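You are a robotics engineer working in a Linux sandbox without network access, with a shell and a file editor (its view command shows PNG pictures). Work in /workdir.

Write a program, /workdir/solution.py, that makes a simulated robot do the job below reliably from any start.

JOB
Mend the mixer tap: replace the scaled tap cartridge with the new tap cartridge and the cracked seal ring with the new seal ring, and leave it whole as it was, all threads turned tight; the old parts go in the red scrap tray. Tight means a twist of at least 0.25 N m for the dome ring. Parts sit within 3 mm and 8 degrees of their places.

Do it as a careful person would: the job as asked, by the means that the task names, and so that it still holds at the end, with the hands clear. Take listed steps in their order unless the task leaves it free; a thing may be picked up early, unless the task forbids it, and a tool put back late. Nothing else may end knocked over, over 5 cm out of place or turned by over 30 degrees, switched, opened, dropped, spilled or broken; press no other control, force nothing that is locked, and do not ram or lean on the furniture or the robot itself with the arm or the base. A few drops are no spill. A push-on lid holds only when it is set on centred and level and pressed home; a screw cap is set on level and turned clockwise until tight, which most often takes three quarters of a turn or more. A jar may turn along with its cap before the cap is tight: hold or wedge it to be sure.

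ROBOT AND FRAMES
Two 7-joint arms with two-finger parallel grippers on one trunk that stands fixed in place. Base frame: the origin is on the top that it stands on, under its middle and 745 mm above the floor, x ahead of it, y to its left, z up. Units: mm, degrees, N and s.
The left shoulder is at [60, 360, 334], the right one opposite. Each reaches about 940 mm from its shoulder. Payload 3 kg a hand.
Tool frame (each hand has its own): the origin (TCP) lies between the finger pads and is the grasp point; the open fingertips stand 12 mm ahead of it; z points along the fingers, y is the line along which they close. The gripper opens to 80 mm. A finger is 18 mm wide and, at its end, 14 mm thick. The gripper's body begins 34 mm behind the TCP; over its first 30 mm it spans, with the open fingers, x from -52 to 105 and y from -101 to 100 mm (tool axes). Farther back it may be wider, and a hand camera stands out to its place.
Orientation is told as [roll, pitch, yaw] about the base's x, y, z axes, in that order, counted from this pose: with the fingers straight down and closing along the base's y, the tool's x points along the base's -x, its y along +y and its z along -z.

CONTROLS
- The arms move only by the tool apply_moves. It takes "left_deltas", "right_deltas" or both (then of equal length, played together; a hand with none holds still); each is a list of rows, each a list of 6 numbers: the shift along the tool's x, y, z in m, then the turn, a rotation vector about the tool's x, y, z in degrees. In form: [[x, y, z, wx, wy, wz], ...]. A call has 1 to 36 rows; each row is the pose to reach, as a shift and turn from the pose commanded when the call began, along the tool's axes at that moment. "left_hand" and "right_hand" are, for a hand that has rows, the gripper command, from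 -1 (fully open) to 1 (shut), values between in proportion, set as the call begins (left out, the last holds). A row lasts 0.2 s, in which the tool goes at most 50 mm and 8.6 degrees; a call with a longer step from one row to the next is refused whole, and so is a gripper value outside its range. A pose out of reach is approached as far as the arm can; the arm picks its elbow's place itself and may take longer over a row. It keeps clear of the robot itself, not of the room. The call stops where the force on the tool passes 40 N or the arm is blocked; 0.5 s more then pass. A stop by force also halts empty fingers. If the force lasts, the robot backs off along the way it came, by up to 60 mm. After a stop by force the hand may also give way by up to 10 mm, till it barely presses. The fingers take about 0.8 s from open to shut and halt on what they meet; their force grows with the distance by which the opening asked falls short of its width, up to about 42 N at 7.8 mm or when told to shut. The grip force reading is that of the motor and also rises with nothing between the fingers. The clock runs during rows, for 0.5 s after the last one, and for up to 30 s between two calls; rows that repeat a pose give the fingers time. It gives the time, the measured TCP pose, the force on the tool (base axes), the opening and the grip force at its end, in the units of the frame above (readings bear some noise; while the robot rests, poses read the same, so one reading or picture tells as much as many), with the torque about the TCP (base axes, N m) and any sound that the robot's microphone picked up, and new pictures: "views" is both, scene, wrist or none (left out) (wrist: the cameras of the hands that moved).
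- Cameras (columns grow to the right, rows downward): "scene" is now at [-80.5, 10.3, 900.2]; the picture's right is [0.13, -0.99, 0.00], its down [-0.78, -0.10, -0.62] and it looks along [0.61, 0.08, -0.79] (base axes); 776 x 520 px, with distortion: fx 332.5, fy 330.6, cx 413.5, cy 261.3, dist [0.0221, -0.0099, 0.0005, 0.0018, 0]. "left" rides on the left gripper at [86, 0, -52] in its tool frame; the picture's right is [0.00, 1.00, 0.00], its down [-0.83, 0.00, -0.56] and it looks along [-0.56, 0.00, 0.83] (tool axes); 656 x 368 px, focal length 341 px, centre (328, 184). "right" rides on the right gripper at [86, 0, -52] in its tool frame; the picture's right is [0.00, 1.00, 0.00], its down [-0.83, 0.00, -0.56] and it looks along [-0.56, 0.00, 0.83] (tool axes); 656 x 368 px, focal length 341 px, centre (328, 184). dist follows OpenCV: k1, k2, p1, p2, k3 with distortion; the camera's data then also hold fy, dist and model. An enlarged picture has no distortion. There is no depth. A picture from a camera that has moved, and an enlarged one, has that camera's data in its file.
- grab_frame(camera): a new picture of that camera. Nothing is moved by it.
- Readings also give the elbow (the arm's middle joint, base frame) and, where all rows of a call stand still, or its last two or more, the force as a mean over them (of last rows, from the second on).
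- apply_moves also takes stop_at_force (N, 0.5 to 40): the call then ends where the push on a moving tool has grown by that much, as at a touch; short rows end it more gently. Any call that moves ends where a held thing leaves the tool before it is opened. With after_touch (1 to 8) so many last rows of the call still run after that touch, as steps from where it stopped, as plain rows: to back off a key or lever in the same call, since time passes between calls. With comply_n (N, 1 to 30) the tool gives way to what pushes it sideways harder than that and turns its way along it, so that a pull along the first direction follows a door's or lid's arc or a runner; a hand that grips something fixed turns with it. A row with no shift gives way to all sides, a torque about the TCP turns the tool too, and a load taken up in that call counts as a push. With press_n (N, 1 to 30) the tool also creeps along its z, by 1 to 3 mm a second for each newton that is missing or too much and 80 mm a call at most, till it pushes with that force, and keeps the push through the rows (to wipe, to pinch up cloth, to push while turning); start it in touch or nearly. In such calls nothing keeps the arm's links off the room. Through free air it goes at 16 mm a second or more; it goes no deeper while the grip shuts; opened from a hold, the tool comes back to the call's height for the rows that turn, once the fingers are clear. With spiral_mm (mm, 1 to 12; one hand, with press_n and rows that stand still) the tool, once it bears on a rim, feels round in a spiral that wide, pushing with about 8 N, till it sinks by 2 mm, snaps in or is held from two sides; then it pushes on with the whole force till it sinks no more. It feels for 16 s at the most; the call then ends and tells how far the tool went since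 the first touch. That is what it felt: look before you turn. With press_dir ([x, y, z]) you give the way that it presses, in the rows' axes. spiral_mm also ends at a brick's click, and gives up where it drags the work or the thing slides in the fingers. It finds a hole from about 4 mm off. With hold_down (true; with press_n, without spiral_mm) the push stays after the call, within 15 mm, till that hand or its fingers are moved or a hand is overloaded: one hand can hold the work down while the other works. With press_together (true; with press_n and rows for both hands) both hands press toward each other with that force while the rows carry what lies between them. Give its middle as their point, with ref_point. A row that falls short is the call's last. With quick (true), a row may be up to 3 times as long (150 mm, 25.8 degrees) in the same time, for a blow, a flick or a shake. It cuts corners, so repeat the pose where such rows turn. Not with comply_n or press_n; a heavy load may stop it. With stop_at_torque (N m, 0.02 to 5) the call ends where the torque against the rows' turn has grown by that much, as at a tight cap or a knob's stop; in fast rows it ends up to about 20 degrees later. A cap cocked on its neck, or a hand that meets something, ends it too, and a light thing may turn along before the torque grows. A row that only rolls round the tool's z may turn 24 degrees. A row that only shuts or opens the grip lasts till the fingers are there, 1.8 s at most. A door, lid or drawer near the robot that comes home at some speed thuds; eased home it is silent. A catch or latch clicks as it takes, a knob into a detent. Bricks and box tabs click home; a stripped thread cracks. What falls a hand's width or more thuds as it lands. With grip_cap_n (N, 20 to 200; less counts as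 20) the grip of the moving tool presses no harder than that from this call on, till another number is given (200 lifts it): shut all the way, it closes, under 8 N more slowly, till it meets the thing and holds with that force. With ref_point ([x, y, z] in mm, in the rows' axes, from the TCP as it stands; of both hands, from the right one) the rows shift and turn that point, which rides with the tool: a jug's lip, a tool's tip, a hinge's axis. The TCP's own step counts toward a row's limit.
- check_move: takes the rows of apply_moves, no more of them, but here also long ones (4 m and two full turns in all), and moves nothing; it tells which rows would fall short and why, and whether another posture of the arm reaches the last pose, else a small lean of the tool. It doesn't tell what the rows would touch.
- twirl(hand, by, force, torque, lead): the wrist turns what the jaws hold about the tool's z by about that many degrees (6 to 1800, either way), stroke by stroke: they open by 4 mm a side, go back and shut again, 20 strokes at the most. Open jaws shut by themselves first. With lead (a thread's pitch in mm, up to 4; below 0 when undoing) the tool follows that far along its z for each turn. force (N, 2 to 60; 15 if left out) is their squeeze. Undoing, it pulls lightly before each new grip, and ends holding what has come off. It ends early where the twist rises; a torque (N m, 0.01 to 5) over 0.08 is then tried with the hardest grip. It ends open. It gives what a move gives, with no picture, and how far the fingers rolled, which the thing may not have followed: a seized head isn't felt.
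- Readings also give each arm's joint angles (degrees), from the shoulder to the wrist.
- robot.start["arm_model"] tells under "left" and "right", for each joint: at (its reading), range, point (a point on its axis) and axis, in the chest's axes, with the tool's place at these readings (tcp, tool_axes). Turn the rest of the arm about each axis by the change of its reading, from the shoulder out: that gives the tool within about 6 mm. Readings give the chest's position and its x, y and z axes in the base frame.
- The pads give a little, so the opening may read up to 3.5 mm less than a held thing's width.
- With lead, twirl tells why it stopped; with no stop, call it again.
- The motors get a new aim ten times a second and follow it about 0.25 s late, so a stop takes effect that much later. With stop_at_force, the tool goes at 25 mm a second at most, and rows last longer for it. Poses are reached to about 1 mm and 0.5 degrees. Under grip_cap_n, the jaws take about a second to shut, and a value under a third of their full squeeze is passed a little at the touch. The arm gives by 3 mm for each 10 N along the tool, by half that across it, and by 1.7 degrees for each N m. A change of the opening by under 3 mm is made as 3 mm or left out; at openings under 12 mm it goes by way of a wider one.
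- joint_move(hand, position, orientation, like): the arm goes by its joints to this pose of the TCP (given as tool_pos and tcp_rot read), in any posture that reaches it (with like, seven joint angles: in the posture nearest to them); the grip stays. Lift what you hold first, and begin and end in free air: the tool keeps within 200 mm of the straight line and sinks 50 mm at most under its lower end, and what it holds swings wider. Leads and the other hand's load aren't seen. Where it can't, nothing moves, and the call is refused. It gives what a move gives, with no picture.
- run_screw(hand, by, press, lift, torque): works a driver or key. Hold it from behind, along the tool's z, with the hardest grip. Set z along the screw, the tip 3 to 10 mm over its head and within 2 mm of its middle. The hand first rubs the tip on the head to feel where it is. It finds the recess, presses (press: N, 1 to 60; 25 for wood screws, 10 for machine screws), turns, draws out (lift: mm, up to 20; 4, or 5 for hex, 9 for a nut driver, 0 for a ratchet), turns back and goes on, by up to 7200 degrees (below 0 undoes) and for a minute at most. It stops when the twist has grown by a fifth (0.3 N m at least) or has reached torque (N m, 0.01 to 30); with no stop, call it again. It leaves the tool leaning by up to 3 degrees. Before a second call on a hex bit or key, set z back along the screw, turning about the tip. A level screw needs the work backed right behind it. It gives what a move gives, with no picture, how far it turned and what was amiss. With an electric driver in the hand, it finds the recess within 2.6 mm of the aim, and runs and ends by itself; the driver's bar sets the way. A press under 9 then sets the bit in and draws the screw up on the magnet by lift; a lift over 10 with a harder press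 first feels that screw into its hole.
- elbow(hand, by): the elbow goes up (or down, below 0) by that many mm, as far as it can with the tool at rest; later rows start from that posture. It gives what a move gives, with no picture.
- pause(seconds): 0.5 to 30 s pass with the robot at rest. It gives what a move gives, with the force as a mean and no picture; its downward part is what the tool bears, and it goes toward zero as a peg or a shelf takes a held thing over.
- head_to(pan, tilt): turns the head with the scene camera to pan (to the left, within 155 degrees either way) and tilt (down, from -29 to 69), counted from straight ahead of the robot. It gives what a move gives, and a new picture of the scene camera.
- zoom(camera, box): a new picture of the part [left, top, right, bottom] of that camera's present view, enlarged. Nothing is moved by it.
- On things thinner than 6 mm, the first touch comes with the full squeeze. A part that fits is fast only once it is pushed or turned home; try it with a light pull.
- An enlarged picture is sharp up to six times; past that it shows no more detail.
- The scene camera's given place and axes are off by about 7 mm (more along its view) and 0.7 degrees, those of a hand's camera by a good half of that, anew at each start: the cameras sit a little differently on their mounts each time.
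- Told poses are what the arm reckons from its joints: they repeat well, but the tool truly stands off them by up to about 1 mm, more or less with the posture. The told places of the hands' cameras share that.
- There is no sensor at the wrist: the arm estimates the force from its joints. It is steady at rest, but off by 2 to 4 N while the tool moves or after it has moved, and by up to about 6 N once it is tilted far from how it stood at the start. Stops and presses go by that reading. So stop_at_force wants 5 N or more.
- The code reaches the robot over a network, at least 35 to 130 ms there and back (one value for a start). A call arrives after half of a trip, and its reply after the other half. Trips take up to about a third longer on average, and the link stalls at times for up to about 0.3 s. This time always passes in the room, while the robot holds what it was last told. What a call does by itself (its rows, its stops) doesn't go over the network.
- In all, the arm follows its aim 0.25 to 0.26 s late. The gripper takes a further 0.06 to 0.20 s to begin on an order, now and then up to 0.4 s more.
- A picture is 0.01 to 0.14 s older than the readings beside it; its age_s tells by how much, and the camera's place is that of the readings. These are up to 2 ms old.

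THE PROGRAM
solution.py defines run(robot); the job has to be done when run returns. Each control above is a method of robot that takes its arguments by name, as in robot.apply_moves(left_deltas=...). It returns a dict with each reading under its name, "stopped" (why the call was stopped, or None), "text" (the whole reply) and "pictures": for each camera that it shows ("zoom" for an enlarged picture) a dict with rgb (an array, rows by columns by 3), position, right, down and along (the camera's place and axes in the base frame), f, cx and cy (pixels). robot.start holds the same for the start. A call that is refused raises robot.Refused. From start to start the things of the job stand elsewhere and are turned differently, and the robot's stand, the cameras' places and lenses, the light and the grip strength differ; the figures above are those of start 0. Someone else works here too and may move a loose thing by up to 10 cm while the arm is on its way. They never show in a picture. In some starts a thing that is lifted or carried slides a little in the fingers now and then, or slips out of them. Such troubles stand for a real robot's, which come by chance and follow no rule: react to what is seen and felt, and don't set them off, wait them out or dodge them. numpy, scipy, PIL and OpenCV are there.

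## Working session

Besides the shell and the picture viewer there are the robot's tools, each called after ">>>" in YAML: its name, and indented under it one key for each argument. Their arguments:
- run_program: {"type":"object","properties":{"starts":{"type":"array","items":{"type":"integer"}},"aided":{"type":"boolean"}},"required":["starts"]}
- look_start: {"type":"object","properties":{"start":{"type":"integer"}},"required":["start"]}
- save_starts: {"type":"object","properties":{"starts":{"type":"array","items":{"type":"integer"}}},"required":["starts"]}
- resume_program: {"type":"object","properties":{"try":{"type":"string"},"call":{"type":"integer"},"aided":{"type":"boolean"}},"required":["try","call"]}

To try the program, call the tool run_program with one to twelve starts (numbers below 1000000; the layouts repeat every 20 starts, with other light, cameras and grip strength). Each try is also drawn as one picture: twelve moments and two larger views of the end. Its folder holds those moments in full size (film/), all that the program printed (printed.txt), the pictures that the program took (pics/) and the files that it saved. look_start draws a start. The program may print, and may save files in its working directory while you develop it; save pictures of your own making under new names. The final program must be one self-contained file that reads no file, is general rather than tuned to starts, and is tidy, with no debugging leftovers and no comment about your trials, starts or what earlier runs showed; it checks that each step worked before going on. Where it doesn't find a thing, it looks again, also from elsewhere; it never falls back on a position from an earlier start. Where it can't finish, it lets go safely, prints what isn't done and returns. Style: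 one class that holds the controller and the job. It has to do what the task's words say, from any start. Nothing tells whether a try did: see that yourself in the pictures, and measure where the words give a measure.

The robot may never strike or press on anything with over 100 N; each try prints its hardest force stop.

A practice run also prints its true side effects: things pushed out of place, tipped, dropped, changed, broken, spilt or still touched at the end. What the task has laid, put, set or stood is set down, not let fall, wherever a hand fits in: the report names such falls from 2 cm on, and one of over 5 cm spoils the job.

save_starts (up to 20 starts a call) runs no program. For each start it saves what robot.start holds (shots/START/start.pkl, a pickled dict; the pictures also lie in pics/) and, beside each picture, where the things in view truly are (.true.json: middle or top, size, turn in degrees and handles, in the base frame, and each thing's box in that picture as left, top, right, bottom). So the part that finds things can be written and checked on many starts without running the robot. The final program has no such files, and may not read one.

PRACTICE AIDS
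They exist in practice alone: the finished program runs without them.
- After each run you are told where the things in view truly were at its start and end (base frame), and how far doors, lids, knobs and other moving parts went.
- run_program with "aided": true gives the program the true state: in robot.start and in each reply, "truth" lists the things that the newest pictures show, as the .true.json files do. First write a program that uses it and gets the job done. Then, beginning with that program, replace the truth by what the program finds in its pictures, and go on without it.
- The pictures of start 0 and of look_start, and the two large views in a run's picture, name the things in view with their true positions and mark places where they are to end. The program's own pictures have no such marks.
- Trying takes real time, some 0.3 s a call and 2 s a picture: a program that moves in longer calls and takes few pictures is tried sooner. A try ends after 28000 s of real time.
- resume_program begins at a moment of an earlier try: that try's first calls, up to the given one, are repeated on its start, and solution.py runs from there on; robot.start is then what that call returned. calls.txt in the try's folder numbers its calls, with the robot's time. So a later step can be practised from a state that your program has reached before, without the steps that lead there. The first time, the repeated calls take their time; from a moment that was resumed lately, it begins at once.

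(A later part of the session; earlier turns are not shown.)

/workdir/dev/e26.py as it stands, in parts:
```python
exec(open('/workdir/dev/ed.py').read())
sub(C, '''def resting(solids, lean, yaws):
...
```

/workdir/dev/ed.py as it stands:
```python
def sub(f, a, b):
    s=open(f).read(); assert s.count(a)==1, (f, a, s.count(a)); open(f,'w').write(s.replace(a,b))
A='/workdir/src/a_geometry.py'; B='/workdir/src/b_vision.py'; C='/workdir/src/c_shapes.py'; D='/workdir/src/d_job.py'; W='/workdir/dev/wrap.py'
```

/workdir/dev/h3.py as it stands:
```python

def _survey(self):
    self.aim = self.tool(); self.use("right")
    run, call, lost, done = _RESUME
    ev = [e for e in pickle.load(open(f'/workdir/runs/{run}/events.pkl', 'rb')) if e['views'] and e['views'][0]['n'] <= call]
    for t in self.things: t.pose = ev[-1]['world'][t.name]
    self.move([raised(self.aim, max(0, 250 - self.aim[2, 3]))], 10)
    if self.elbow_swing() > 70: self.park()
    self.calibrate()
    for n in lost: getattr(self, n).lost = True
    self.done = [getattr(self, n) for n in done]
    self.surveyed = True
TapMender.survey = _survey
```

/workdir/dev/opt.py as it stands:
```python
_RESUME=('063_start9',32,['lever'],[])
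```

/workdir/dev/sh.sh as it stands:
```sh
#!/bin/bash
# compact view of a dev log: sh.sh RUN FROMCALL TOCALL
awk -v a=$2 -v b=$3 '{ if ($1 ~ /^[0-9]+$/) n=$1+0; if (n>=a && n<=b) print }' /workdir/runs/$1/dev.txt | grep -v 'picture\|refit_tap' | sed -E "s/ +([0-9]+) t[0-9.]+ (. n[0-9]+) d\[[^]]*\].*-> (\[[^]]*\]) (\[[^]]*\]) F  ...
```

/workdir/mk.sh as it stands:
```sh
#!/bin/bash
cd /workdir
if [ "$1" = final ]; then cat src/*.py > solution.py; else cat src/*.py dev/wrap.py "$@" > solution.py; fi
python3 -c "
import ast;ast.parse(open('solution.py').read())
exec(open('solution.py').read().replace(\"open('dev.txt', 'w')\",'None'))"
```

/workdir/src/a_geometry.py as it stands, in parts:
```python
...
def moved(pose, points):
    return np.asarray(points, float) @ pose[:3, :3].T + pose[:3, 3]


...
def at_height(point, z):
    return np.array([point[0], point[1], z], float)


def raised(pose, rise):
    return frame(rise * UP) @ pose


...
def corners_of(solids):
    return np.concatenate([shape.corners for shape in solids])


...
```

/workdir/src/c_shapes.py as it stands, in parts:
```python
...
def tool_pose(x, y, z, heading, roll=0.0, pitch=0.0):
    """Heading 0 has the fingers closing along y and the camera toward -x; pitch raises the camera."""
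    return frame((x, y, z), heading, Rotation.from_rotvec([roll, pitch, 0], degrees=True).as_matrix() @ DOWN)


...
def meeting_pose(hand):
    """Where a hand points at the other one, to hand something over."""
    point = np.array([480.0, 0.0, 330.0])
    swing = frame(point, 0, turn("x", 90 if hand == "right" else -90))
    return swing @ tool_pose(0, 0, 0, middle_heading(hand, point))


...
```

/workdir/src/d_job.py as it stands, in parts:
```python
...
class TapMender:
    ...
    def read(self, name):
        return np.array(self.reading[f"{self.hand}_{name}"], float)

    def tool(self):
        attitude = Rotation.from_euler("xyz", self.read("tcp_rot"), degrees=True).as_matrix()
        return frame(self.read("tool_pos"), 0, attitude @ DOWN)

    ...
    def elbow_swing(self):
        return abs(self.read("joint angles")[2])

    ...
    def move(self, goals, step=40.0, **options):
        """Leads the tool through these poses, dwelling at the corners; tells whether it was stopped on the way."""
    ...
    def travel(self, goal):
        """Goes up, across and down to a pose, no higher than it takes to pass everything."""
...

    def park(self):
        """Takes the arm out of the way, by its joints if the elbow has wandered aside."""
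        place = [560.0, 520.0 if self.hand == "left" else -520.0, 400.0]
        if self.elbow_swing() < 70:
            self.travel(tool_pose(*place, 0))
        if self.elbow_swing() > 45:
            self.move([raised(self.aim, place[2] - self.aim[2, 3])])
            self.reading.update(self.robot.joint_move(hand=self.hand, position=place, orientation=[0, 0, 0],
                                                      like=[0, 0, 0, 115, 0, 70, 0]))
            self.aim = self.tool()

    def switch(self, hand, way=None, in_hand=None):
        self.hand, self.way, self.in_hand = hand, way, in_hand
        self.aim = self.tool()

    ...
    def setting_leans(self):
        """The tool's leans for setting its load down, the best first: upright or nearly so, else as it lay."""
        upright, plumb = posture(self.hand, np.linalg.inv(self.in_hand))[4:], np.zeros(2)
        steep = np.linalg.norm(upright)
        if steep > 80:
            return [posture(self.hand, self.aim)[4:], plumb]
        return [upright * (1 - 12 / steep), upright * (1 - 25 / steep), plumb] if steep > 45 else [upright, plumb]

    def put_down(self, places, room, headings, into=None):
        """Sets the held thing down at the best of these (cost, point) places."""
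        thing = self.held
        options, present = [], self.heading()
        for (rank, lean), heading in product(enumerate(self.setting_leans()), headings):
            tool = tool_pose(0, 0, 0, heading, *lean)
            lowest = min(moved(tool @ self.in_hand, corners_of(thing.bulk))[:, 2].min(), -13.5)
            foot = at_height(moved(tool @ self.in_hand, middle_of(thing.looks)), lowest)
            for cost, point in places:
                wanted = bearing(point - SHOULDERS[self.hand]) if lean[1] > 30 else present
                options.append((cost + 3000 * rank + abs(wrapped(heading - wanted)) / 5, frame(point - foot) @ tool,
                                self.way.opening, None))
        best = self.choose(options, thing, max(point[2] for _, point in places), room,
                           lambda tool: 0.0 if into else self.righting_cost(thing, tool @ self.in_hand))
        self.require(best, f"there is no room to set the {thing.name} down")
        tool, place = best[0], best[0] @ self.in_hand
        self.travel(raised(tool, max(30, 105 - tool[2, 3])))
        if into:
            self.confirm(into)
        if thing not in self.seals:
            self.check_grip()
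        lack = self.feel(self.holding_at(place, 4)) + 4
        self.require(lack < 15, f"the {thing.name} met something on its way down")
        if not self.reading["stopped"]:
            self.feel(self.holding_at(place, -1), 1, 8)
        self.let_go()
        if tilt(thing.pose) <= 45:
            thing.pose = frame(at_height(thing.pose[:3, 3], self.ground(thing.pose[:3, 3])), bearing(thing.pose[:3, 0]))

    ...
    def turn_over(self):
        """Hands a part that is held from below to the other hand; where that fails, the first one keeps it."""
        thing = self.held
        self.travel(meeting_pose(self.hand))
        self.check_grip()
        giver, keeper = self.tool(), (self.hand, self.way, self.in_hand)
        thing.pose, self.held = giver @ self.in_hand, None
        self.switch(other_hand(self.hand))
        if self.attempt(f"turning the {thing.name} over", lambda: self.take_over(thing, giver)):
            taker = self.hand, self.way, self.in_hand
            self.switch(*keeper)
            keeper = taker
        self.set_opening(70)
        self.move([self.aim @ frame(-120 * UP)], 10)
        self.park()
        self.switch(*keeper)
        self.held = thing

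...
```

```bash
cd /workdir && grep -v '^    ' runs/064_start9/dev.txt | cut -c1-190 | awk 'NR<=25 || /!!/ {print NR": "$0}'; grep -v '^    ' runs/064_start9/dev.txt | cut -c1-190 | tail -50
```

```text
1:   calibrate [1.1s] p [395.5, 55.8, 0.0] yaw 44.9 tilt 0.0 | err [0.3, -1.1, -0.0] true yaw 45.0 tilt 0 like 0.67 mount [0.5, 1.8, -5.3]
2: # recover lever (call 19 t88.3)
3:   refit_tap [0.0s] p [395.5, 56.2, 0.0] yaw 45.0 tilt 0.0 | err [0.4, -0.7, -0.0] true yaw 45.0 tilt 0 like 0.52
4:   spot [6.1s] lever: p [276.3, -1.9, 34.4] yaw -53.5 tilt 88.3 | err [-0.9, 0.2, -0.6] true yaw -64.0 tilt 90 like [0.7, 0.0]
5:   spot [0.0s] lever: p [277.6, -1.9, 34.9] yaw -62.6 tilt 89.7 | err [-0.0, 0.1, -0.4] true yaw -64.0 tilt 90 like [0.68, 0.58]
6: # take_off dome ring (call 27 t106.1)
7:   refit_tap [0.1s] p [395.6, 56.0, 0.0] yaw 45.5 tilt 0.0 | err [0.6, -0.7, -0.0] true yaw 45.0 tilt 0 like 0.49
8:   spot [0.1s] dome ring: p [395.4, 55.9, 86.1] yaw 44.9 tilt 0.0 | err [-0.6, -0.1, 0.1] true yaw 45.0 tilt 0 like [0.74, 0.77]
9: # pick_up dome ring (call 31 t110.9)
10:   choose [0.1s] ([395.4, 55.9, 100.6, -30.1, 0.0, 0.0], (0, 62))
11:   confirm [0.0s] dome ring p [395.3, 56.1, 86.1] yaw 44.9 tilt 0.0 | err [-0.7, 0.1, 0.1] true yaw 45.0 tilt 0 like 0.68
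12: # put_down (call 68 t174.8)
13:   choose [0.1s] ([381.1, -99.5, 26.8, 90.0, 0.0, 0.0], None)
14:   check_grip [0.2s] dome ring: True diff [0.6, 0.2, 0.1] rot [0.2, -0.4, -0.0] like 0.42 p [381.7, -99.8, 90.2] yaw 165.3 tilt 0.4 | err [-0.3, -0.9, 0.2] true yaw 40.0 tilt 0
15:   spot [0.1s] dome ring: p [381.9, -99.7, 11.8] yaw 165.0 tilt 0.0 | err [-0.1, 0.3, -0.2] true yaw 40.0 tilt 0 like [0.71, 0.62]
16: # scrap old cartridge (call 78 t193.2)
17:   spot [0.1s] scrap tray: p [567.0, 124.9, 11.6] yaw 44.9 tilt 0.0 | err [-1.0, -0.1, -0.9] true yaw 45.0 tilt 0 like [0.73, 0.87]
18:   refit_tap [0.1s] p [395.4, 55.7, 0.0] yaw 45.5 tilt 0.0 | err [0.4, -0.0, -0.0] true yaw 45.0 tilt 0 like 0.50
19:   spot [0.1s] old cartridge: p [395.5, 55.7, 63.6] yaw 44.7 tilt 0.0 | err [-0.4, -0.4, -0.4] true yaw 45.0 tilt 0 like [0.71, 0.6] tint 0.00
20: # pick_up old cartridge (call 86 t204.3)
21:   choose [0.0s] ([395.5, 55.7, 127.1, 134.7, 0.0, 0.0], (0, 21))
22:   confirm [0.0s] old cartridge p [395.4, 55.6, 63.6] yaw 44.7 tilt 0.0 | err [-0.5, -0.5, -0.4] true yaw 45.0 tilt 0 like 0.38
23: # put_down scrap tray (call 93 t213.5)
24:   choose [0.0s] ([539.3, 97.4, 78.8, 134.9, 0.0, 0.0], None)
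25:   confirm [0.0s] scrap tray p [567.5, 124.8, 11.6] yaw 44.9 tilt 0.0 | err [-0.5, -0.2, -0.9] true yaw 45.0 tilt 0 like 0.76
107:   !! put_down: the arm was stopped on its way
108:   !! fit_lever: the arm was stopped on its way
109:   !! refit: the arm was stopped on its way
113:   !! put_down: the arm was stopped on its way
  check_grip [0.2s] dome ring: True diff [-0.7, 0.0, -0.1] rot [0.0, 0.4, -0.0] like 0.61 p [394.4, 55.5, 140.0] yaw -83.6 tilt 0.4 | err [-0.7, -0.6, -0.0] true yaw 151.0 tilt 0
# tighten (call 229 t421.5)
  choose [0.0s] ([395.0, 55.9, 104.9, 216.0, 0.1, -0.3], (0, 62))
  confirm [0.0s] dome ring p [395.1, 55.7, 90.4] yaw -84.0 tilt 0.3 | err [-0.8, -0.3, -0.6] true yaw 150.0 tilt 0 like 0.68
  refit_tap [0.1s] p [395.5, 55.6, 0.0] yaw 45.3 tilt 0.0 | err [0.4, -0.1, -0.0] true yaw 45.0 tilt 0 like 0.52
  spot [0.1s] dome ring: p [395.4, 55.6, 86.0] yaw 45.7 tilt 0.0 | err [-0.6, -0.4, 0.0] true yaw 155.0 tilt 0 like [0.76, 0.68]
# refit lever (call 265 t483.1)
# fit_lever (call 265 t483.1)
  refit_tap [0.1s] p [395.7, 55.7, 0.0] yaw 45.4 tilt 0.0 | err [0.7, -0.0, -0.0] true yaw 45.0 tilt 0 like 0.53
  spot [0.1s] new cartridge: p [395.4, 55.2, 63.9] yaw 42.5 tilt 0.0 | err [-0.6, -0.9, -0.1] true yaw 45.0 tilt 0 like [0.74, 0.75] tint 0.00
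  spot [0.0s] lever: p [277.5, -2.4, 33.9] yaw -62.7 tilt 89.7 | err [-0.2, -0.3, -1.2] true yaw -64.0 tilt 90 like [0.71, 0.55]
# pick_up lever (call 273 t492.1)
  choose [0.0s] ([275.7, -3.3, 33.9, 25.4, 0.0, -19.7], (0, 58))
  confirm [0.0s] lever p [278.2, -1.6, 33.9] yaw -62.5 tilt 89.7 | err [0.6, 0.5, -1.2] true yaw -64.0 tilt 90 like 0.61
# put_down (call 281 t505.7)
  choose [10.2s] ([263.0, -9.4, 34.4, 30.0, 0.0, 0.0], None)
  check_grip [0.2s] lever: True diff [-0.4, -0.2, 0.0] rot [-0.2, -0.2, -0.3] like 0.66 p [264.0, -9.0, 103.9] yaw 4.1 tilt 70.4 | err [-0.3, -0.2, -0.7] true yaw 4.0 tilt 71
  spot [9.3s] lever: p [220.3, -32.1, 36.0] yaw -149.1 tilt 174.0 | err [-1.3, -0.4, -0.6] true yaw -149.0 tilt 176 like [0.59, 0.71]
  spot [0.0s] lever: p [221.0, -31.8, 35.4] yaw -149.1 tilt 174.4 | err [-0.8, -0.1, -1.4] true yaw -149.0 tilt 176 like [0.61, 0.67]
# pick_up lever (call 296 t544.6)
  choose [0.0s] ([221.2, -32.5, 27.4, 90.9, -1.6, 5.4], (0, 58))
  confirm [0.0s] lever p [221.3, -31.6, 35.4] yaw -148.8 tilt 174.4 | err [-0.4, 0.2, -1.4] true yaw -149.0 tilt 176 like 0.56
# turn_over (call 303 t554.6)
  check_grip [0.2s] lever: True diff [0.3, -0.0, 0.0] rot [-0.0, -0.0, 0.0] like 0.41 p [480.1, -8.7, 331.4] yaw -179.8 tilt 90.1 | err [0.1, 1.3, 0.9] true yaw 179.0 tilt 89
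# take_over lever (call 305 t558.9)
# put_down (call 313 t583.2)
  choose [0.0s] ([359.9, -120.9, 26.5, -165.0, 0.0, 0.0], None)
  !! put_down: the arm was stopped on its way
  !! fit_lever: the arm was stopped on its way
  !! refit: the arm was stopped on its way
# free_hand (call 314 t587.0)
# put_down (call 315 t589.8)
  choose [0.0s] ([359.9, -120.9, 26.5, -165.0, 0.0, 0.0], None)
  !! put_down: the arm was stopped on its way
# refit lever (call 321 t605.4)
# fit_lever (call 321 t605.4)
  refit_tap [0.1s] p [395.7, 55.5, 0.0] yaw 45.3 tilt 0.0 | err [0.7, -0.2, -0.0] true yaw 45.0 tilt 0 like 0.53
  spot [0.1s] new cartridge: p [395.4, 55.3, 63.8] yaw 41.5 tilt 0.0 | err [-0.6, -0.8, -0.2] true yaw 45.0 tilt 0 like [0.77, 0.75] tint 0.00
  spot [8.1s] lever: p [368.7, -117.6, 12.1] yaw 136.5 tilt 0.0 | err [-0.8, 0.0, 0.1] true yaw 136.0 tilt 0 like [0.71, 0.72]
  spot [0.1s] lever: p [368.8, -117.6, 12.1] yaw 136.0 tilt 0.0 | err [-0.5, -0.2, 0.1] true yaw 136.0 tilt 0 like [0.68, 0.58]
# pick_up lever (call 335 t633.4)
  choose [0.0s] ([368.8, -117.6, 26.6, 226.0, 0.0, 0.0], (0, 58))
  confirm [0.0s] lever p [369.2, -117.5, 12.1] yaw 135.9 tilt 0.0 | err [-0.1, -0.0, 0.1] true yaw 136.0 tilt 0 like 0.69
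# insert (call 343 t650.2)
  check_grip [0.2s] lever: True diff [1.4, 0.1, 0.2] rot [0.1, -1.5, 0.1] like 0.57 p [395.8, 54.3, 140.6] yaw 41.2 tilt 1.5 | err [0.5, -1.6, 1.8] true yaw 41.0 tilt 3
  refit_tap [0.1s] p [395.5, 55.7, 0.0] yaw 45.4 tilt 0.0 | err [0.5, -0.1, -0.0] true yaw 45.0 tilt 0 like 0.49
  spot [0.1s] lever: p [395.4, 55.8, 114.9] yaw 41.5 tilt 0.0 | err [0.0, -0.7, -0.1] true yaw 42.0 tilt 0 like [0.7, 0.77]
  spot [0.1s] scrap tray: p [570.7, 123.3, 12.2] yaw 43.2 tilt 0.0 | err [0.7, -0.7, -0.3] true yaw 43.0 tilt 0 like [0.87, 0.82]
  spot [0.1s] old cartridge: p [540.9, 97.7, 15.5] yaw 44.0 tilt 0.0 | err [-0.0, -0.4, -0.5] true yaw 44.0 tilt 0 like [0.6, 0.64] tint -0.14
  spot [0.1s] old seal ring: p [597.9, 150.8, 15.7] yaw 135.0 tilt 0.0 | err [-0.1, -0.2, -0.3] true yaw 134.0 tilt 0 like [0.72, 0.69] tint -0.08
```

```bash
cd /workdir && dev/sh.sh 064_start9 273 324 230; grep -E '^ +(314|316) ' runs/064_start9/dev.txt | cut -c1-400
```

```text
  spot [0.0s] lever: p [277.5, -2.4, 33.9] yaw -62.7 tilt 89.7 | err [-0.2, -0.3, -1.2] true yaw -64.0 tilt 90 like [0.71, 0.55]
# pick_up lever (call 273 t492.1)
    274 check every row is in reach
  choose [0.0s] ([275.7, -3.3, 33.9, 25.4, 0.0, -19.7], (0, 58))
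275 r n1 [265.7, -7.7, 112.8] [0.2, 0.2, 164.8] F[-0.2, -0.6, 0.3] w 57.9 J [34, 4, 25, 155, -5, 22, -102]   
276 r n21 [275.2, -3.4, 86.2] [0.0, -19.5, 25.4] F[-0.3, 0.5, 1.4] w 57.9 J [114, 18, -41, 160, 31, -6, 19]   
  confirm [0.0s] lever p [278.2, -1.6, 33.9] yaw -62.5 tilt 89.7 | err [0.6, 0.5, -1.2] true yaw -64.0 tilt 90 like 0.61
278 r n11 [276.5, -2.1, 34.4] [0.0, -19.5, 25.4] F[0.2, -0.7, 1.3] w 57.9 J [90, 26, -19, 157, 23, -16, 25]   
279 r n1 [276.6, -2.2, 34.4] [0.1, -19.5, 25.4] F[0.3, -0.8, 1.3] w 45.2 J [90, 26, -19, 157, 23, -16, 25]   
280 r n8 [276.3, -2.7, 48.2] [0.1, -19.5, 25.4] F[0.8, -0.3, -0.2] w 45.2 J [94, 23, -23, 158, 25, -14, 23]   
281 r n2 [276.6, -2.2, 50.4] [0.1, -19.5, 25.4] F[0.5, -0.1, -0.3] w 45.2 J [94, 23, -23, 158, 25, -13, 23]   
# put_down (call 281 t505.7)
    282 check every row is in reach
  choose [10.2s] ([263.0, -9.4, 34.4, 30.0, 0.0, 0.0], None)
283 r n6 [262.3, -9.7, 104.9] [0.0, -0.2, 29.9] F[-1.3, 1.0, -0.2] w 45.2 J [129, 11, -64, 154, 27, 23, 11]   
  check_grip [0.2s] lever: True diff [-0.4, -0.2, 0.0] rot [-0.2, -0.2, -0.3] like 0.66 p [264.0, -9.0, 103.9] yaw 4.1 tilt 70.4 | err [-0.3, -0.2, -0.7] true yaw 4.0 tilt 71
285 r n14 [262.8, -9.5, 38.3] [0.2, 0.2, 29.8] F[-1.7, 0.2, -0.9] w 45.2 J [108, 24, -38, 149, 54, 19, -9]   
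286 r n5 [262.9, -9.2, 33.3] [-0.3, 0.4, 29.9] F[0.1, 0.7, -0.3] w 45.2 J [107, 26, -37, 148, 54, 19, -9]   
287 r n1 [262.9, -9.2, 33.3] [-0.3, 0.4, 29.9] F[0.1, 0.5, 0.7] w 57.2 J [107, 26, -37, 148, 54, 19, -9]   
288 r n10 [253.8, -14.2, 114.1] [-0.3, 0.0, 76.0] F[0.5, 0.5, 0.2] w 57.2 J [125, 3, -62, 157, 7, 22, -20]   
289 r n1 [253.9, -14.2, 114.0] [-0.3, 0.0, 75.4] F[0.6, 0.2, 0.2] w 80.0 J [125, 3, -62, 157, 7, 22, -20]   
291 r n13 [253.8, -14.9, 114.2] [-0.3, 0.0, 165.6] F[0.1, 0.2, 0.3] w 80.0 J [111, 2, -49, 157, 4, 21, -108]   
  spot [9.3s] lever: p [220.3, -32.1, 36.0] yaw -149.1 tilt 174.0 | err [-1.3, -0.4, -0.6] true yaw -149.0 tilt 176 like [0.59, 0.71]
293 r n1 [223.6, -28.5, 99.5] [-0.2, 0.1, 168.7] F[0.1, -0.4, 0.1] w 80.0 J [112, 2, -47, 162, 4, 17, -108]   
295 r n14 [223.1, -28.1, 99.6] [0.1, -0.1, 78.8] F[-1.0, 0.3, 1.1] w 80.0 J [110, 2, -45, 162, 4, 17, -18]   
  spot [0.0s] lever: p [221.0, -31.8, 35.4] yaw -149.1 tilt 174.4 | err [-0.8, -0.1, -1.4] true yaw -149.0 tilt 176 like [0.61, 0.67]
# pick_up lever (call 296 t544.6)
  choose [0.0s] ([221.2, -32.5, 27.4, 90.9, -1.6, 5.4], (0, 58))
297 r n1 [223.1, -28.1, 99.7] [0.1, -0.1, 79.0] F[-1.0, 0.2, 1.1] w 58.0 J [110, 2, -45, 162, 4, 17, -18]   
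298 r n6 [222.1, -31.7, 68.1] [-1.4, 5.5, 90.8] F[-1.5, 0.7, 2.1] w 58.0 J [111, 11, -42, 158, 14, 18, -34]   
  confirm [0.0s] lever p [221.3, -31.6, 35.4] yaw -148.8 tilt 174.4 | err [-0.4, 0.2, -1.4] true yaw -149.0 tilt 176 like 0.56
300 r n9 [221.3, -32.7, 27.7] [-1.4, 5.6, 91.3] F[-0.3, 0.3, 0.0] w 58.0 J [99, 20, -26, 156, 27, 12, -44]   
301 r n1 [221.5, -32.9, 27.7] [-1.4, 5.6, 91.2] F[-0.3, 0.4, 0.0] w 44.5 J [99, 20, -26, 156, 27, 12, -44]   
302 r n8 [221.1, -32.8, 41.5] [-1.4, 5.5, 91.2] F[-0.3, 0.7, -0.5] w 44.5 J [103, 17, -31, 157, 23, 14, -41]   
303 r n2 [221.7, -32.7, 43.1] [-1.4, 5.6, 91.2] F[0.1, 0.9, -0.8] w 44.5 J [103, 16, -32, 157, 22, 14, -41]   
# turn_over (call 303 t554.6)
304 r n18 [480.0, -0.9, 331.1] [88.7, -85.6, 1.4] F[0.1, -1.6, -1.7] w 44.5 J [121, -94, -94, 146, -22, 3, -69]   
  check_grip [0.2s] lever: True diff [0.3, -0.0, 0.0] rot [-0.0, -0.0, 0.0] like 0.41 p [480.1, -8.7, 331.4] yaw -179.8 tilt 90.1 | err [0.1, 1.3, 0.9] true yaw 179.0 tilt 89
# take_over lever (call 305 t558.9)
306 l n1 [560.2, 519.6, 400.1] [0.0, 0.0, 0.0] F[0.9, 1.5, -0.3] w 69.9 J [-12, -6, -6, 116, -1, 71, -17]   
307 l n23 [480.4, 126.2, 332.1] [90.3, -34.3, -179.9] F[0.7, -1.3, 1.4] w 69.9 J [97, -95, -93, 152, -13, 21, -137]   
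308 l n25 [480.1, 6.4, 331.1] [90.3, -34.3, -179.9] F[-0.4, -0.5, 1.0] w 69.9 J [120, -91, -91, 147, -3, 3, -144]   
309 l n1 [479.5, 6.4, 330.9] [89.8, -34.5, -179.7] F[-0.6, -0.5, 1.2] w 44.1 J [120, -90, -91, 147, -3, 3, -143]   
310 r n1 [480.0, -0.9, 331.6] [87.9, -85.6, 2.2] F[0.2, -0.8, -0.7] w 70.5 J [121, -94, -94, 146, -22, 3, -69]   
311 r n13 [478.7, -120.1, 330.6] [88.2, -85.6, 1.8] F[0.6, -0.6, -1.3] w 70.5 J [98, -92, -91, 153, -4, 20, -83]   
312 r n2 [478.9, -121.3, 399.5] [90.0, -85.9, 0.0] F[0.2, -2.5, -0.9] w 70.5 J [98, -87, -80, 152, 4, 20, -80]   
    313 joint_move {'hand': 'right', 'position': [560.0, -520.0, 400.0], 'orientation': [0, 0, 0], 'like': [0, 0, 0, 115, 0, 70, 0]} -> [559.9, -520.1, 400.6] J [-7, -6, -10, 116, -1, 70, -17] E 657
# put_down (call 313 t583.2)
  choose [0.0s] ([359.9, -120.9, 26.5, -165.0, 0.0, 0.0], None)
314 l n13 [364.6, -116.6, 109.6] [2.1, -1.4, -164.2] F[0.1, 2.0, 0.0] w 44.1 J [164, -92, -92, 119, -92, 87, -62]  STOP stopped in row 13 (left hand): the arm was blocked (upper arm on something outside); the commanded pose is now
  !! put_down: the arm was stopped on its way
  !! fit_lever: the arm was stopped on its way
  !! refit: the arm was stopped on its way
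# free_hand (call 314 t587.0)
315 l n11 [364.1, -116.5, 129.8] [2.1, -1.4, -164.3] F[1.6, 1.6, 0.9] w 44.1 J [164, -82, -94, 119, -85, 81, -62]   
# put_down (call 315 t589.8)
  choose [0.0s] ([359.9, -120.9, 26.5, -165.0, 0.0, 0.0], None)
316 l n2 [365.1, -116.9, 123.3] [1.7, -1.4, -164.3] F[0.7, -0.3, 1.2] w 44.1 J [164, -89, -91, 118, -89, 86, -62]   SHORT
  !! put_down: the arm was stopped on its way
317 l n23 [367.6, -116.8, 87.6] [1.7, -0.7, -164.3] F[0.2, 1.4, 0.5] w 44.1 J [164, -94, -94, 118, -95, 87, -62]  STOP stopped in row 10 (left hand): the arm was blocked (upper arm on something outside); the commanded pose is now 
318 l n1 [368.9, -116.9, 88.9] [1.8, -0.4, -164.3] F[0.1, 1.1, 0.4] w 57.1 J [164, -93, -94, 118, -95, 87, -62]   
319 l n9 [372.2, -111.6, 108.9] [1.9, 0.4, -164.3] F[0.2, 1.6, 0.0] w 57.1 J [163, -93, -91, 119, -94, 89, -62]  STOP stopped in row 2 (left hand): the arm was blocked (upper arm on something outside); the commanded pose is now  
320 l n8 [371.8, -112.1, 398.6] [1.9, 0.3, -164.3] F[1.5, -0.7, 0.3] w 57.1 J [164, -62, -72, 104, -60, 97, -69]   
    321 joint_move {'hand': 'left', 'position': [560.0, 520.0, 400.0], 'orientation': [0, 0, 0], 'like': [0, 0, 0, 115, 0, 70, 0]} -> [559.6, 519.7, 400.2] J [-4, -6, -13, 116, -2, 71, -17] E 657
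# refit lever (call 321 t605.4)
# fit_lever (call 321 t605.4)
322 l n1 [560.7, 519.8, 400.2] [0.0, 0.0, 0.4] F[0.1, 1.1, 0.3] w 57.1 J [-4, -6, -13, 116, -2, 71, -16]   
323 r n16 [395.5, 55.2, 187.1] [0.2, 0.0, 65.9] F[-0.5, -0.2, -0.7] w 70.5 J [27, 10, 24, 130, -6, 41, -11]   
324 r n1 [395.5, 55.2, 187.0] [0.3, 0.0, 65.9] F[-0.4, -0.2, -0.7] w 80.0 J [27, 10, 24, 130, -6, 41, -11]   
    314 t587.0 l n13 d[28.9, -254.5, 127.1, 82.1, 37.6, 15.5]  -> [364.6, -116.6, 109.6] [2.1, -1.4, -164.2] F [0.1, 2.0, 0.0] T 0.08 w 44.1 g 40.3 J [164, -92, -92, 119, -92, 87, -62] E 321  STOP stopped in row 13 (left hand): the arm was blocked (upper arm on something outside); the commanded pose is now SHORT
    316 t590.6 l n2 d[-5.0, 2.0, 24.9, 2.1, 1.4, 0.8]  -> [365.1, -116.9, 123.3] [1.7, -1.4, -164.3] F [0.7, -0.3, 1.2] T 0.12 w 44.1 g 40.3 J [164, -89, -91, 118, -89, 86, -62] E 338   SHORT
```

```bash
cd /workdir && cat > dev/e27.py <<'EOF'
exec(open('/workdir/dev/ed.py').read())
sub(D, '''    def park(self):
        """Takes the arm out of the way, by its joints if the elbow has wandered aside."""
        place = [560.0, 520.0 if self.hand == "left" else -520.0, 400.0]
        if self.elbow_swing() < 70:
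            self.travel(tool_pose(*place, 0))
        if self.elbow_swing() > 45:
            self.move([raised(self.aim, place[2] - self.aim[2, 3])])
            self.reading.update(self.robot.joint_move(hand=self.hand, position=place, orientation=[0, 0, 0],
                                                      like=[0, 0, 0, 115, 0, 70, 0]))
            self.aim = self.tool()
''', '''    def straighten(self, place):
        """Goes by the joints to a place high above the table, so that the elbow is up again."""
        self.move([raised(self.aim, place[2] - self.aim[2, 3])])
        self.reading.update(self.robot.joint_move(hand=self.hand, position=place, orientation=[0, 0, 0],
                                                  like=[0, 0, 0, 115, 0, 70, 0]))
        self.aim = self.tool()

    def park(self):
        """Takes the arm out of the way."""
        place = [560.0, 520.0 if self.hand == "left" else -520.0, 400.0]
        if self.elbow_swing() < 70:
            self.travel(tool_pose(*place, 0))
        if self.elbow_swing() > 45:
            self.straighten(place)
''')
sub(D, '''        self.switch(*keeper)
        self.held = thing
''', '''        self.switch(*keeper)
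        self.held = thing
        self.straighten(at_height(self.aim[:3, 3], 400).tolist())
''')
sub(D, '''        return [upright * (1 - 12 / steep), upright * (1 - 25 / steep), plumb] if steep > 45 else [upright, plumb]
''', '''        return [upright * (1 - less / steep) for less in (12, 25, 32)] + [plumb] if steep > 45 else [upright, plumb]
''')
sub(C, '''np.array([480.0, 0.0, 330.0])''', '''np.array([480.0, 0.0, 370.0])''')
EOF
python3 dev/e27.py && awk 'length>120' src/*.py; wc -l runs/064_start9/calls.txt; sed -n '295,308p;322,330p' runs/064_start9/calls.txt
```

```text
400 runs/064_start9/calls.txt
295 479.9 s grab_frame
296 483.1 s apply_moves
297 483.2 s grab_frame
298 484.1 s apply_moves
299 484.2 s grab_frame
300 487.2 s apply_moves
301 487.3 s grab_frame
302 489.1 s apply_moves
303 489.1 s grab_frame
304 492.1 s apply_moves
305 492.2 s grab_frame
306 492.4 s check_move
307 493.4 s apply_moves
308 498.2 s apply_moves
322 527.7 s grab_frame
323 530.9 s apply_moves
324 531.0 s grab_frame
325 541.1 s apply_moves
326 541.2 s grab_frame
327 544.6 s apply_moves
328 544.7 s grab_frame
329 545.7 s apply_moves
330 547.5 s apply_moves
```

```bash
cd /workdir && echo "_RESUME=('064_start9',265,[],['old_seal','old_cartridge','cartridge','seal','dome'])" > dev/opt.py && ./mk.sh dev/h3.py dev/opt.py
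```

```text
(no output)
```

>>> resume_program:
  try: "064_start9"
  call: 297
  aided: true

```text
start 9: the program ran to its end; ended at 768 s after 139 calls; force stops 1, the hardest at 40 N; side effects: none; picture: runs/065_start9/film.png
truly, at the start (base frame, mm): tap cartridge middle [428.0, 219.0, 46.0], turned 117.0 degrees; seal ring middle [506.0, 237.0, 23.0], turned 45.0 degrees; dome ring middle [396.0, 57.0, 98.0], turned 45.0 degrees; tap lever middle [419.0, 34.0, 131.0], turned 45.0 degrees; red scrap tray top [568.0, 125.0, 16.0], turned 45.0 degrees; scrap tray middle [568.0, 125.0, 25.0], turned 45.0 degrees; blue pyjama top middle [315.0, 618.0, 39.0], its own corners (two of the hem, then the upper outer ends) [[503.0, 601.0, 2.0], [298.0, 804.0, 2.0], [281.0, 682.0, 47.0], [375.0, 582.0, 47.0]], the middle of its top edge [385.0, 689.0, 47.0], 43% lying open; tap body middle [415.0, 38.0, 54.0], turned 45.0 degrees; mixer tap board middle [407.0, 46.0, 11.0], turned 45.0 degrees
truly, at the end (base frame, mm): dome ring middle [396.0, 56.0, 98.0], turned 158.0 degrees; tap lever middle [418.0, 32.0, 131.0], turned 43.0 degrees; scaled tap cartridge middle [542.0, 97.0, 50.0], turned 44.0 degrees; cracked seal ring middle [598.0, 151.0, 19.0], turned 134.0 degrees; red scrap tray top [570.0, 124.0, 16.0], turned 43.0 degrees; blue pyjama top middle [315.0, 618.0, 39.0], its own corners (two of the hem, then the upper outer ends) [[503.0, 601.0, 2.0], [298.0, 804.0, 2.0], [281.0, 682.0, 47.0], [375.0, 582.0, 47.0]], the middle of its top edge [385.0, 689.0, 47.0], 43% lying open
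Trouble in fitting the lever: the lever slipped out of the fingers
The tap is mended.
```

```bash
cd /workdir && dev/sh.sh 065_start9 20 110 210
```

```text
21 r n12 [395.6, 55.5, 186.7] [-0.1, 0.0, 65.9] F[-0.5, 0.3, 0.3] w 80.0 J [24, 11, 28, 130, -8, 41, -9]   
  spot [0.1s] new cartridge: p [395.3, 55.3, 63.6] yaw 42.8 tilt 0.0 | err [-0.6, -0.8, -0.4] true yaw 45.0 tilt 0 like [0.75, 0.77] tint 0.00
23 r n5 [265.9, -7.5, 112.9] [0.0, -0.2, 74.6] F[-0.8, 0.5, 1.2] w 80.0 J [26, 4, 32, 155, -5, 22, -11]   
25 r n13 [266.0, -7.2, 113.1] [0.3, 0.0, 164.9] F[-1.4, 0.2, 0.0] w 80.0 J [19, 4, 39, 154, -7, 23, -100]   
  spot [0.0s] lever: p [277.5, -2.5, 34.0] yaw -63.1 tilt 89.8 | err [-0.2, -0.5, -1.0] true yaw -64.0 tilt 90 like [0.7, 0.51]
# pick_up lever (call 26 t521.3)
    27 check every row is in reach
  choose [0.0s] ([275.7, -3.4, 34.1, 25.4, -0.0, -19.8], (0, 58))
28 r n1 [266.0, -7.2, 113.0] [0.3, 0.0, 164.7] F[-1.4, 0.3, 0.1] w 57.9 J [19, 4, 39, 154, -7, 23, -100]   
29 r n21 [275.1, -3.3, 86.3] [0.2, -19.8, 25.4] F[0.5, -1.1, 1.2] w 57.9 J [113, 17, -42, 160, 27, -7, 22]   
  confirm [0.0s] lever p [277.9, -2.0, 34.0] yaw -63.1 tilt 89.8 | err [0.2, 0.0, -1.0] true yaw -64.0 tilt 90 like 0.68
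31 r n11 [276.7, -2.4, 34.4] [0.3, -19.8, 25.4] F[1.0, 0.5, 0.2] w 57.9 J [91, 26, -21, 157, 19, -16, 28]   
32 r n1 [275.7, -2.9, 34.2] [0.3, -19.8, 25.4] F[0.9, 0.4, 0.3] w 45.2 J [91, 26, -21, 157, 19, -16, 28]   
33 r n8 [276.5, -2.9, 48.0] [0.3, -19.8, 25.4] F[0.3, -0.7, 0.4] w 45.2 J [94, 23, -24, 158, 21, -14, 27]   
34 r n2 [275.7, -3.1, 50.7] [0.3, -19.8, 25.5] F[-0.1, 0.2, 0.4] w 45.2 J [95, 23, -25, 158, 22, -14, 26]   
# put_down (call 34 t534.9)
    35 check every row is in reach
  choose [14.6s] ([262.5, -9.9, 34.4, 30.0, 0.0, 0.0], None)
36 r n6 [262.2, -9.8, 104.9] [0.0, 0.3, 30.0] F[-0.4, 0.2, 0.0] w 45.2 J [122, 9, -58, 155, 20, 22, 15]   
  check_grip [0.2s] lever: True diff [-0.1, -0.0, 0.0] rot [-0.1, -0.3, 0.1] like 0.66 p [264.2, -8.7, 103.9] yaw 5.0 tilt 70.0 | err [-0.3, 0.0, -0.4] true yaw 5.0 tilt 70
38 r n14 [262.4, -9.2, 38.4] [-0.4, 0.3, 30.0] F[0.1, 0.7, -0.4] w 45.2 J [102, 23, -33, 150, 47, 16, -4]   
39 r n6 [262.8, -9.8, 33.6] [-0.4, 0.3, 29.9] F[0.3, 1.7, 0.3] w 45.2 J [101, 23, -31, 149, 48, 16, -5]   
40 r n1 [262.8, -9.8, 33.6] [0.1, 0.1, 29.9] F[0.6, 1.4, 0.6] w 57.2 J [100, 23, -31, 149, 49, 16, -6]   
41 r n10 [254.4, -14.4, 114.5] [0.1, 0.0, 75.5] F[1.0, 0.5, 1.0] w 57.2 J [116, 2, -54, 157, 6, 22, -19]   
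42 r n1 [254.4, -14.4, 114.4] [0.1, -0.1, 75.5] F[0.9, 0.5, 0.9] w 80.0 J [116, 2, -54, 157, 6, 22, -19]   
44 r n13 [254.1, -14.8, 114.4] [0.2, 0.0, 165.7] F[0.7, 1.0, 0.0] w 80.0 J [105, 2, -43, 157, 3, 22, -108]   
  spot [11.6s] lever: p [219.1, -35.6, 36.2] yaw -148.4 tilt 174.8 | err [-0.9, -0.3, -0.9] true yaw -148.0 tilt 176 like [0.71, 0.76]
46 r n1 [224.3, -29.0, 100.4] [0.1, 0.0, 168.7] F[0.5, 1.4, 0.6] w 80.0 J [106, 1, -41, 162, 2, 18, -107]   
48 r n13 [224.5, -28.3, 100.0] [0.1, 0.0, 78.6] F[0.4, 0.1, 0.1] w 80.0 J [104, 1, -39, 161, 3, 18, -17]   
  spot [0.1s] lever: p [219.9, -35.4, 36.1] yaw -148.5 tilt 175.4 | err [-0.6, -0.3, -1.3] true yaw -148.0 tilt 176 like [0.59, 0.57]
# pick_up lever (call 49 t580.7)
  choose [0.0s] ([220.1, -36.0, 28.1, 91.5, -1.7, 4.3], (0, 58))
50 r n1 [224.6, -28.4, 99.9] [0.1, 0.0, 78.6] F[0.3, 0.0, 0.1] w 58.0 J [104, 1, -39, 161, 3, 18, -17]   
51 r n6 [220.0, -35.7, 68.1] [-1.6, 4.2, 91.4] F[-0.9, -0.3, 1.0] w 58.0 J [108, 10, -39, 160, 11, 16, -33]   
  confirm [0.0s] lever p [219.8, -35.5, 36.1] yaw -148.4 tilt 175.4 | err [-0.6, -0.3, -1.3] true yaw -148.0 tilt 176 like 0.54
53 r n8 [220.5, -36.3, 28.2] [-1.7, 4.2, 91.5] F[-0.2, 0.3, 1.3] w 58.0 J [95, 18, -23, 158, 25, 10, -43]   
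54 r n1 [220.5, -36.5, 28.0] [-1.7, 4.3, 91.4] F[0.1, -0.2, 1.9] w 44.5 J [95, 18, -23, 158, 25, 10, -43]   
55 r n8 [219.9, -35.7, 42.6] [-1.7, 4.2, 91.4] F[0.3, 0.4, 0.3] w 44.5 J [99, 16, -28, 159, 21, 12, -40]   
56 r n1 [219.9, -35.7, 43.9] [-1.7, 4.3, 91.4] F[0.2, 0.6, 0.6] w 44.5 J [100, 15, -29, 159, 20, 12, -40]   
# turn_over (call 56 t590.4)
57 r n20 [479.3, 1.5, 370.2] [90.5, -85.5, -0.5] F[0.9, -1.5, -2.6] w 44.5 J [122, -90, -89, 146, -17, 3, -68]   
  check_grip [0.2s] lever: True diff [1.1, -0.1, -1.7] rot [1.0, -2.2, -0.4] like 0.52 p [479.4, -8.4, 369.5] yaw 177.8 tilt 87.9 | err [0.9, -0.6, -0.2] true yaw 179.0 tilt 90
# take_over lever (call 58 t595.0)
59 l n1 [559.9, 519.7, 400.1] [0.0, 0.0, 0.0] F[-0.5, 0.0, 0.1] w 69.9 J [-12, -6, -6, 116, -1, 71, -17]   
60 l n23 [482.5, 126.8, 374.9] [87.5, -34.1, -179.5] F[-0.1, -0.5, 1.0] w 69.9 J [97, -89, -84, 151, -4, 23, -137]   
61 l n25 [480.3, 5.8, 370.5] [87.5, -34.1, 180.0] F[-1.0, -0.6, 3.1] w 69.9 J [120, -86, -86, 146, -5, 6, -136]   
62 l n1 [480.1, 5.8, 370.0] [87.5, -34.1, 180.0] F[-1.4, -0.6, 3.1] w 44.2 J [120, -86, -86, 146, -5, 6, -136]   
63 r n1 [479.1, 1.5, 370.0] [89.4, -85.5, 0.6] F[0.6, -1.5, -0.9] w 70.5 J [122, -90, -89, 146, -17, 3, -68]   
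64 r n12 [479.8, -118.8, 370.2] [89.6, -85.6, 0.3] F[0.7, -1.6, -1.6] w 70.5 J [99, -91, -86, 152, -6, 20, -76]   
65 r n1 [480.3, -118.9, 400.7] [87.6, -85.6, 2.4] F[1.2, -1.9, -2.2] w 70.5 J [99, -88, -81, 151, 0, 20, -76]   
    66 joint_move {'hand': 'right', 'position': [560.0, -520.0, 400.0], 'orientation': [0, 0, 0], 'like': [0, 0, 0, 115, 0, 70, 0]} -> [560.1, -519.9, 399.8] J [-7, -6, -10, 116, -1, 71, -17] E 657
67 l n1 [480.3, 6.2, 399.8] [87.4, -34.1, -180.0] F[-1.5, -2.0, 0.9] w 44.2 J [120, -84, -82, 145, -4, 6, -132]   
    68 joint_move {'hand': 'left', 'position': [480.1, 5.6, 400.0], 'orientation': [0, 0, 0], 'like': [0, 0, 0, 115, 0, 70, 0]} -> [480.1, 6.4, 399.7] J [14, -2, 25, 111, 1, 71, 39] E 653
# put_down (call 68 t624.5)
  choose [0.0s] ([359.8, -121.1, 26.5, 0.0, 0.0, 0.0], None)
69 l n14 [360.0, -122.2, 105.3] [0.1, -0.2, 0.2] F[0.3, 2.7, 0.3] w 44.1 J [29, 27, 29, 123, -23, 35, 74]   
  check_grip [0.2s] lever: False diff [0.0, 0.0, 0.0] rot [0.0, 0.0, 0.0] like 0.19 p [360.1, -122.2, 90.8] yaw -59.8 tilt 0.2 | err [-0.2, 0.4, 0.7] true yaw -60.0 tilt 2
71 l n15 [359.8, -121.6, 30.4] [0.1, -0.1, 0.2] F[1.8, 1.2, -1.1] w 44.1 J [34, 37, 22, 120, -29, 28, 78]   
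72 l n5 [360.1, -121.5, 26.2] [0.1, -0.1, 0.2] F[0.7, 1.6, -0.2] w 44.1 J [34, 37, 22, 120, -29, 28, 78]   
73 l n1 [360.1, -121.6, 26.2] [0.1, -0.1, 0.2] F[0.2, 1.5, 0.4] w 58.1 J [34, 37, 22, 120, -29, 28, 78]   
74 l n22 [561.9, 520.6, 397.6] [-0.2, 0.3, 0.1] F[1.2, 0.7, -0.2] w 58.1 J [-16, -6, -2, 115, 0, 71, -18]   
75 r n14 [360.7, -122.1, 99.5] [-0.1, 0.0, 53.1] F[-0.3, 0.4, 1.7] w 70.5 J [21, 3, 17, 159, -3, 18, -13]   
76 r n1 [360.8, -122.2, 99.4] [0.0, 0.0, 53.6] F[-0.3, 0.6, 1.6] w 80.0 J [21, 3, 17, 159, -3, 18, -13]   
78 r n15 [360.8, -121.9, 99.5] [0.1, 0.1, 143.6] F[-0.1, 0.3, 0.1] w 80.0 J [15, 3, 22, 159, -4, 18, -102]   
  spot [0.1s] lever: p [361.1, -121.9, 11.7] yaw -60.0 tilt 0.0 | err [-0.1, -0.2, -0.3] true yaw -60.0 tilt 0 like [0.6, 0.57]
# pick_up lever (call 79 t647.9)
  choose [0.0s] ([361.1, -121.9, 26.2, 30.0, 0.0, 0.0], (0, 58))
80 r n1 [360.7, -121.9, 99.4] [0.1, 0.1, 143.4] F[0.0, 0.4, 0.1] w 58.0 J [15, 3, 22, 159, -4, 18, -102]   
81 r n20 [361.2, -121.9, 72.2] [-0.1, 0.0, 30.0] F[0.8, 0.5, 1.1] w 58.0 J [23, 9, 13, 158, -9, 13, 15]   
  confirm [0.0s] lever p [361.3, -121.7, 11.7] yaw -59.8 tilt 0.0 | err [0.1, -0.1, -0.3] true yaw -60.0 tilt 0 like 0.57
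83 r n10 [361.9, -121.7, 26.8] [0.0, -0.1, 30.0] F[-0.7, 1.7, -0.8] w 58.0 J [29, 19, 5, 156, -17, 6, 21]   
84 r n1 [361.8, -121.5, 26.6] [0.0, -0.1, 30.0] F[-0.4, 1.6, -0.8] w 44.1 J [29, 19, 5, 156, -17, 6, 21]   
85 r n8 [361.5, -121.9, 40.3] [0.0, -0.1, 30.0] F[-0.9, 1.5, -1.3] w 44.1 J [27, 16, 8, 157, -15, 8, 20]   
86 r n2 [361.9, -121.6, 42.6] [0.0, -0.1, 30.0] F[-1.0, 0.6, -1.7] w 44.1 J [27, 15, 8, 157, -15, 8, 19]   
87 r n20 [364.6, -107.2, 150.9] [0.1, 0.0, 38.4] F[0.8, 1.3, 0.9] w 18.7 J [22, -6, 18, 157, 4, 29, -2]  STOP stopped in row 8 (right hand): the held thing left the tool; the commanded pose is now the measured 
  !! fit_lever: the lever slipped out of the fingers
  !! refit: the lever slipped out of the fingers
# free_hand (call 87 t663.4)
88 r n1 [364.7, -107.2, 150.6] [0.1, 0.0, 38.4] F[0.8, 1.0, 0.9] w 57.5 J [22, -6, 18, 157, 4, 28, -2]   
89 r n2 [364.3, -107.5, 170.6] [0.1, 0.0, 38.4] F[-1.2, 1.8, 0.2] w 57.5 J [23, -9, 18, 157, 5, 32, -3]   
# recover lever (call 89 t665.8)
90 r n5 [410.6, -69.1, 221.9] [0.1, 0.1, 54.8] F[0.1, -0.1, 0.2] w 57.5 J [24, -6, 16, 144, 3, 43, -17]   
91 r n1 [410.5, -69.2, 221.6] [0.1, 0.1, 54.7] F[0.1, 0.0, 0.2] w 79.6 J [24, -6, 16, 144, 3, 42, -17]   
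93 r n12 [410.5, -69.1, 221.3] [0.3, 0.1, 144.9] F[-1.0, 0.9, 0.8] w 79.6 J [29, -6, 11, 144, 1, 43, -106]   
  spot [5.3s] lever: p [397.3, -92.8, 12.0] yaw -63.4 tilt 0.0 | err [0.2, -0.4, 0.0] true yaw -64.0 tilt 0 like [0.69, 0.71]
95 r n4 [397.3, -92.6, 100.0] [-0.3, 0.1, 143.3] F[-0.7, 0.3, 1.8] w 79.6 J [28, 8, 10, 151, -4, 21, -102]   
97 r n12 [397.3, -92.5, 100.0] [0.1, 0.0, 53.0] F[0.3, 0.4, 0.9] w 79.6 J [38, 8, 0, 151, 0, 21, -15]   
  spot [22.7s] lever: p [397.4, -92.3, 11.6] yaw -64.3 tilt 0.0 | err [-0.0, 0.5, -0.4] true yaw -64.0 tilt 0 like [0.56, 0.59]
# refit lever (call 98 t681.3)
# fit_lever (call 98 t681.3)
99 r n5 [394.9, 56.5, 186.7] [0.1, 0.1, 66.1] F[-1.1, 0.4, -0.1] w 79.6 J [44, 10, 8, 130, -2, 41, -14]   
101 r n12 [395.8, 56.1, 186.4] [-0.2, 0.1, 156.2] F[0.1, 0.5, 0.2] w 79.6 J [38, 10, 13, 130, -4, 40, -103]   
  spot [0.1s] new cartridge: p [395.2, 55.3, 63.5] yaw 42.6 tilt 0.0 | err [-0.8, -0.8, -0.5] true yaw 45.0 tilt 0 like [0.76, 0.69] tint 0.00
103 r n5 [397.9, -93.2, 100.4] [-0.2, -0.1, 143.7] F[1.4, 0.6, -0.4] w 79.6 J [30, 8, 8, 151, -3, 21, -104]   
105 r n13 [397.7, -92.8, 100.0] [-0.1, -0.2, 53.3] F[-0.1, 0.7, 1.1] w 79.6 J [40, 8, -2, 151, 1, 21, -15]   
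  spot [0.1s] lever: p [397.3, -92.2, 11.5] yaw -64.3 tilt 0.0 | err [-0.1, 0.7, -0.5] true yaw -64.0 tilt 0 like [0.56, 0.6]
# pick_up lever (call 106 t714.0)
  choose [0.0s] ([397.3, -92.2, 26.0, 25.7, 0.0, 0.0], (0, 58))
107 r n1 [397.7, -92.8, 99.9] [-0.1, -0.2, 53.4] F[-0.1, 0.7, 1.0] w 57.5 J [40, 8, -2, 151, 1, 21, -16]   
108 r n8 [397.5, -91.9, 72.2] [0.2, 0.2, 25.8] F[0.3, 1.4, 0.3] w 57.5 J [46, 13, -7, 150, 6, 17, 8]   
  confirm [0.0s] lever p [397.4, -92.3, 11.5] yaw -64.6 tilt 0.0 | err [-0.1, 0.7, -0.5] true yaw -64.0 tilt 0 like 0.60
110 r n10 [397.3, -92.1, 26.5] [0.1, 0.2, 25.4] F[0.8, 0.6, -0.1] w 57.5 J [44, 22, -4, 148, 9, 11, 7]   
```

```bash
cd /workdir && cat > dev/e28.py <<'EOF'
exec(open('/workdir/dev/ed.py').read())
sub(D, '''        return [upright * (1 - less / steep) for less in (12, 25, 32)] + [plumb] if steep > 45 else [upright, plumb]
''', '''        return [upright * (1 - 12 / steep), upright * (1 - 25 / steep), plumb] if steep > 45 else [upright, plumb]
''')
sub(D, '''            lowest = min(moved(tool @ self.in_hand, corners_of(thing.bulk))[:, 2].min(), -13.5)
''', '''            hand_room = 13.5 + np.linalg.norm(lean) / 12
            lowest = min(moved(tool @ self.in_hand, corners_of(thing.bulk))[:, 2].min(), -hand_room)
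''')
EOF
python3 dev/e28.py && ./mk.sh dev/h3.py dev/opt.py
```

```text
(no output)
```

>>> resume_program:
  try: "064_start9"
  call: 297
  aided: true

```text
start 9: the program ran to its end; ended at 631 s after 84 calls; force stops 0; side effects: none; picture: runs/066_start9/film.png
truly, at the start (base frame, mm): tap cartridge middle [428.0, 219.0, 46.0], turned 117.0 degrees; seal ring middle [506.0, 237.0, 23.0], turned 45.0 degrees; dome ring middle [396.0, 57.0, 98.0], turned 45.0 degrees; tap lever middle [419.0, 34.0, 131.0], turned 45.0 degrees; red scrap tray top [568.0, 125.0, 16.0], turned 45.0 degrees; scrap tray middle [568.0, 125.0, 25.0], turned 45.0 degrees; blue pyjama top middle [315.0, 618.0, 39.0], its own corners (two of the hem, then the upper outer ends) [[503.0, 601.0, 2.0], [298.0, 804.0, 2.0], [281.0, 682.0, 47.0], [375.0, 582.0, 47.0]], the middle of its top edge [385.0, 689.0, 47.0], 43% lying open; tap body middle [415.0, 38.0, 54.0], turned 45.0 degrees; mixer tap board middle [407.0, 46.0, 11.0], turned 45.0 degrees
truly, at the end (base frame, mm): dome ring middle [396.0, 56.0, 98.0], turned 157.0 degrees; tap lever middle [418.0, 32.0, 131.0], turned 43.0 degrees; scaled tap cartridge middle [542.0, 97.0, 50.0], turned 44.0 degrees; cracked seal ring middle [598.0, 151.0, 19.0], turned 134.0 degrees; red scrap tray top [570.0, 124.0, 16.0], turned 43.0 degrees; blue pyjama top middle [315.0, 618.0, 39.0], its own corners (two of the hem, then the upper outer ends) [[503.0, 601.0, 2.0], [298.0, 804.0, 2.0], [281.0, 682.0, 47.0], [375.0, 582.0, 47.0]], the middle of its top edge [385.0, 689.0, 47.0], 43% lying open
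The tap is mended.
```

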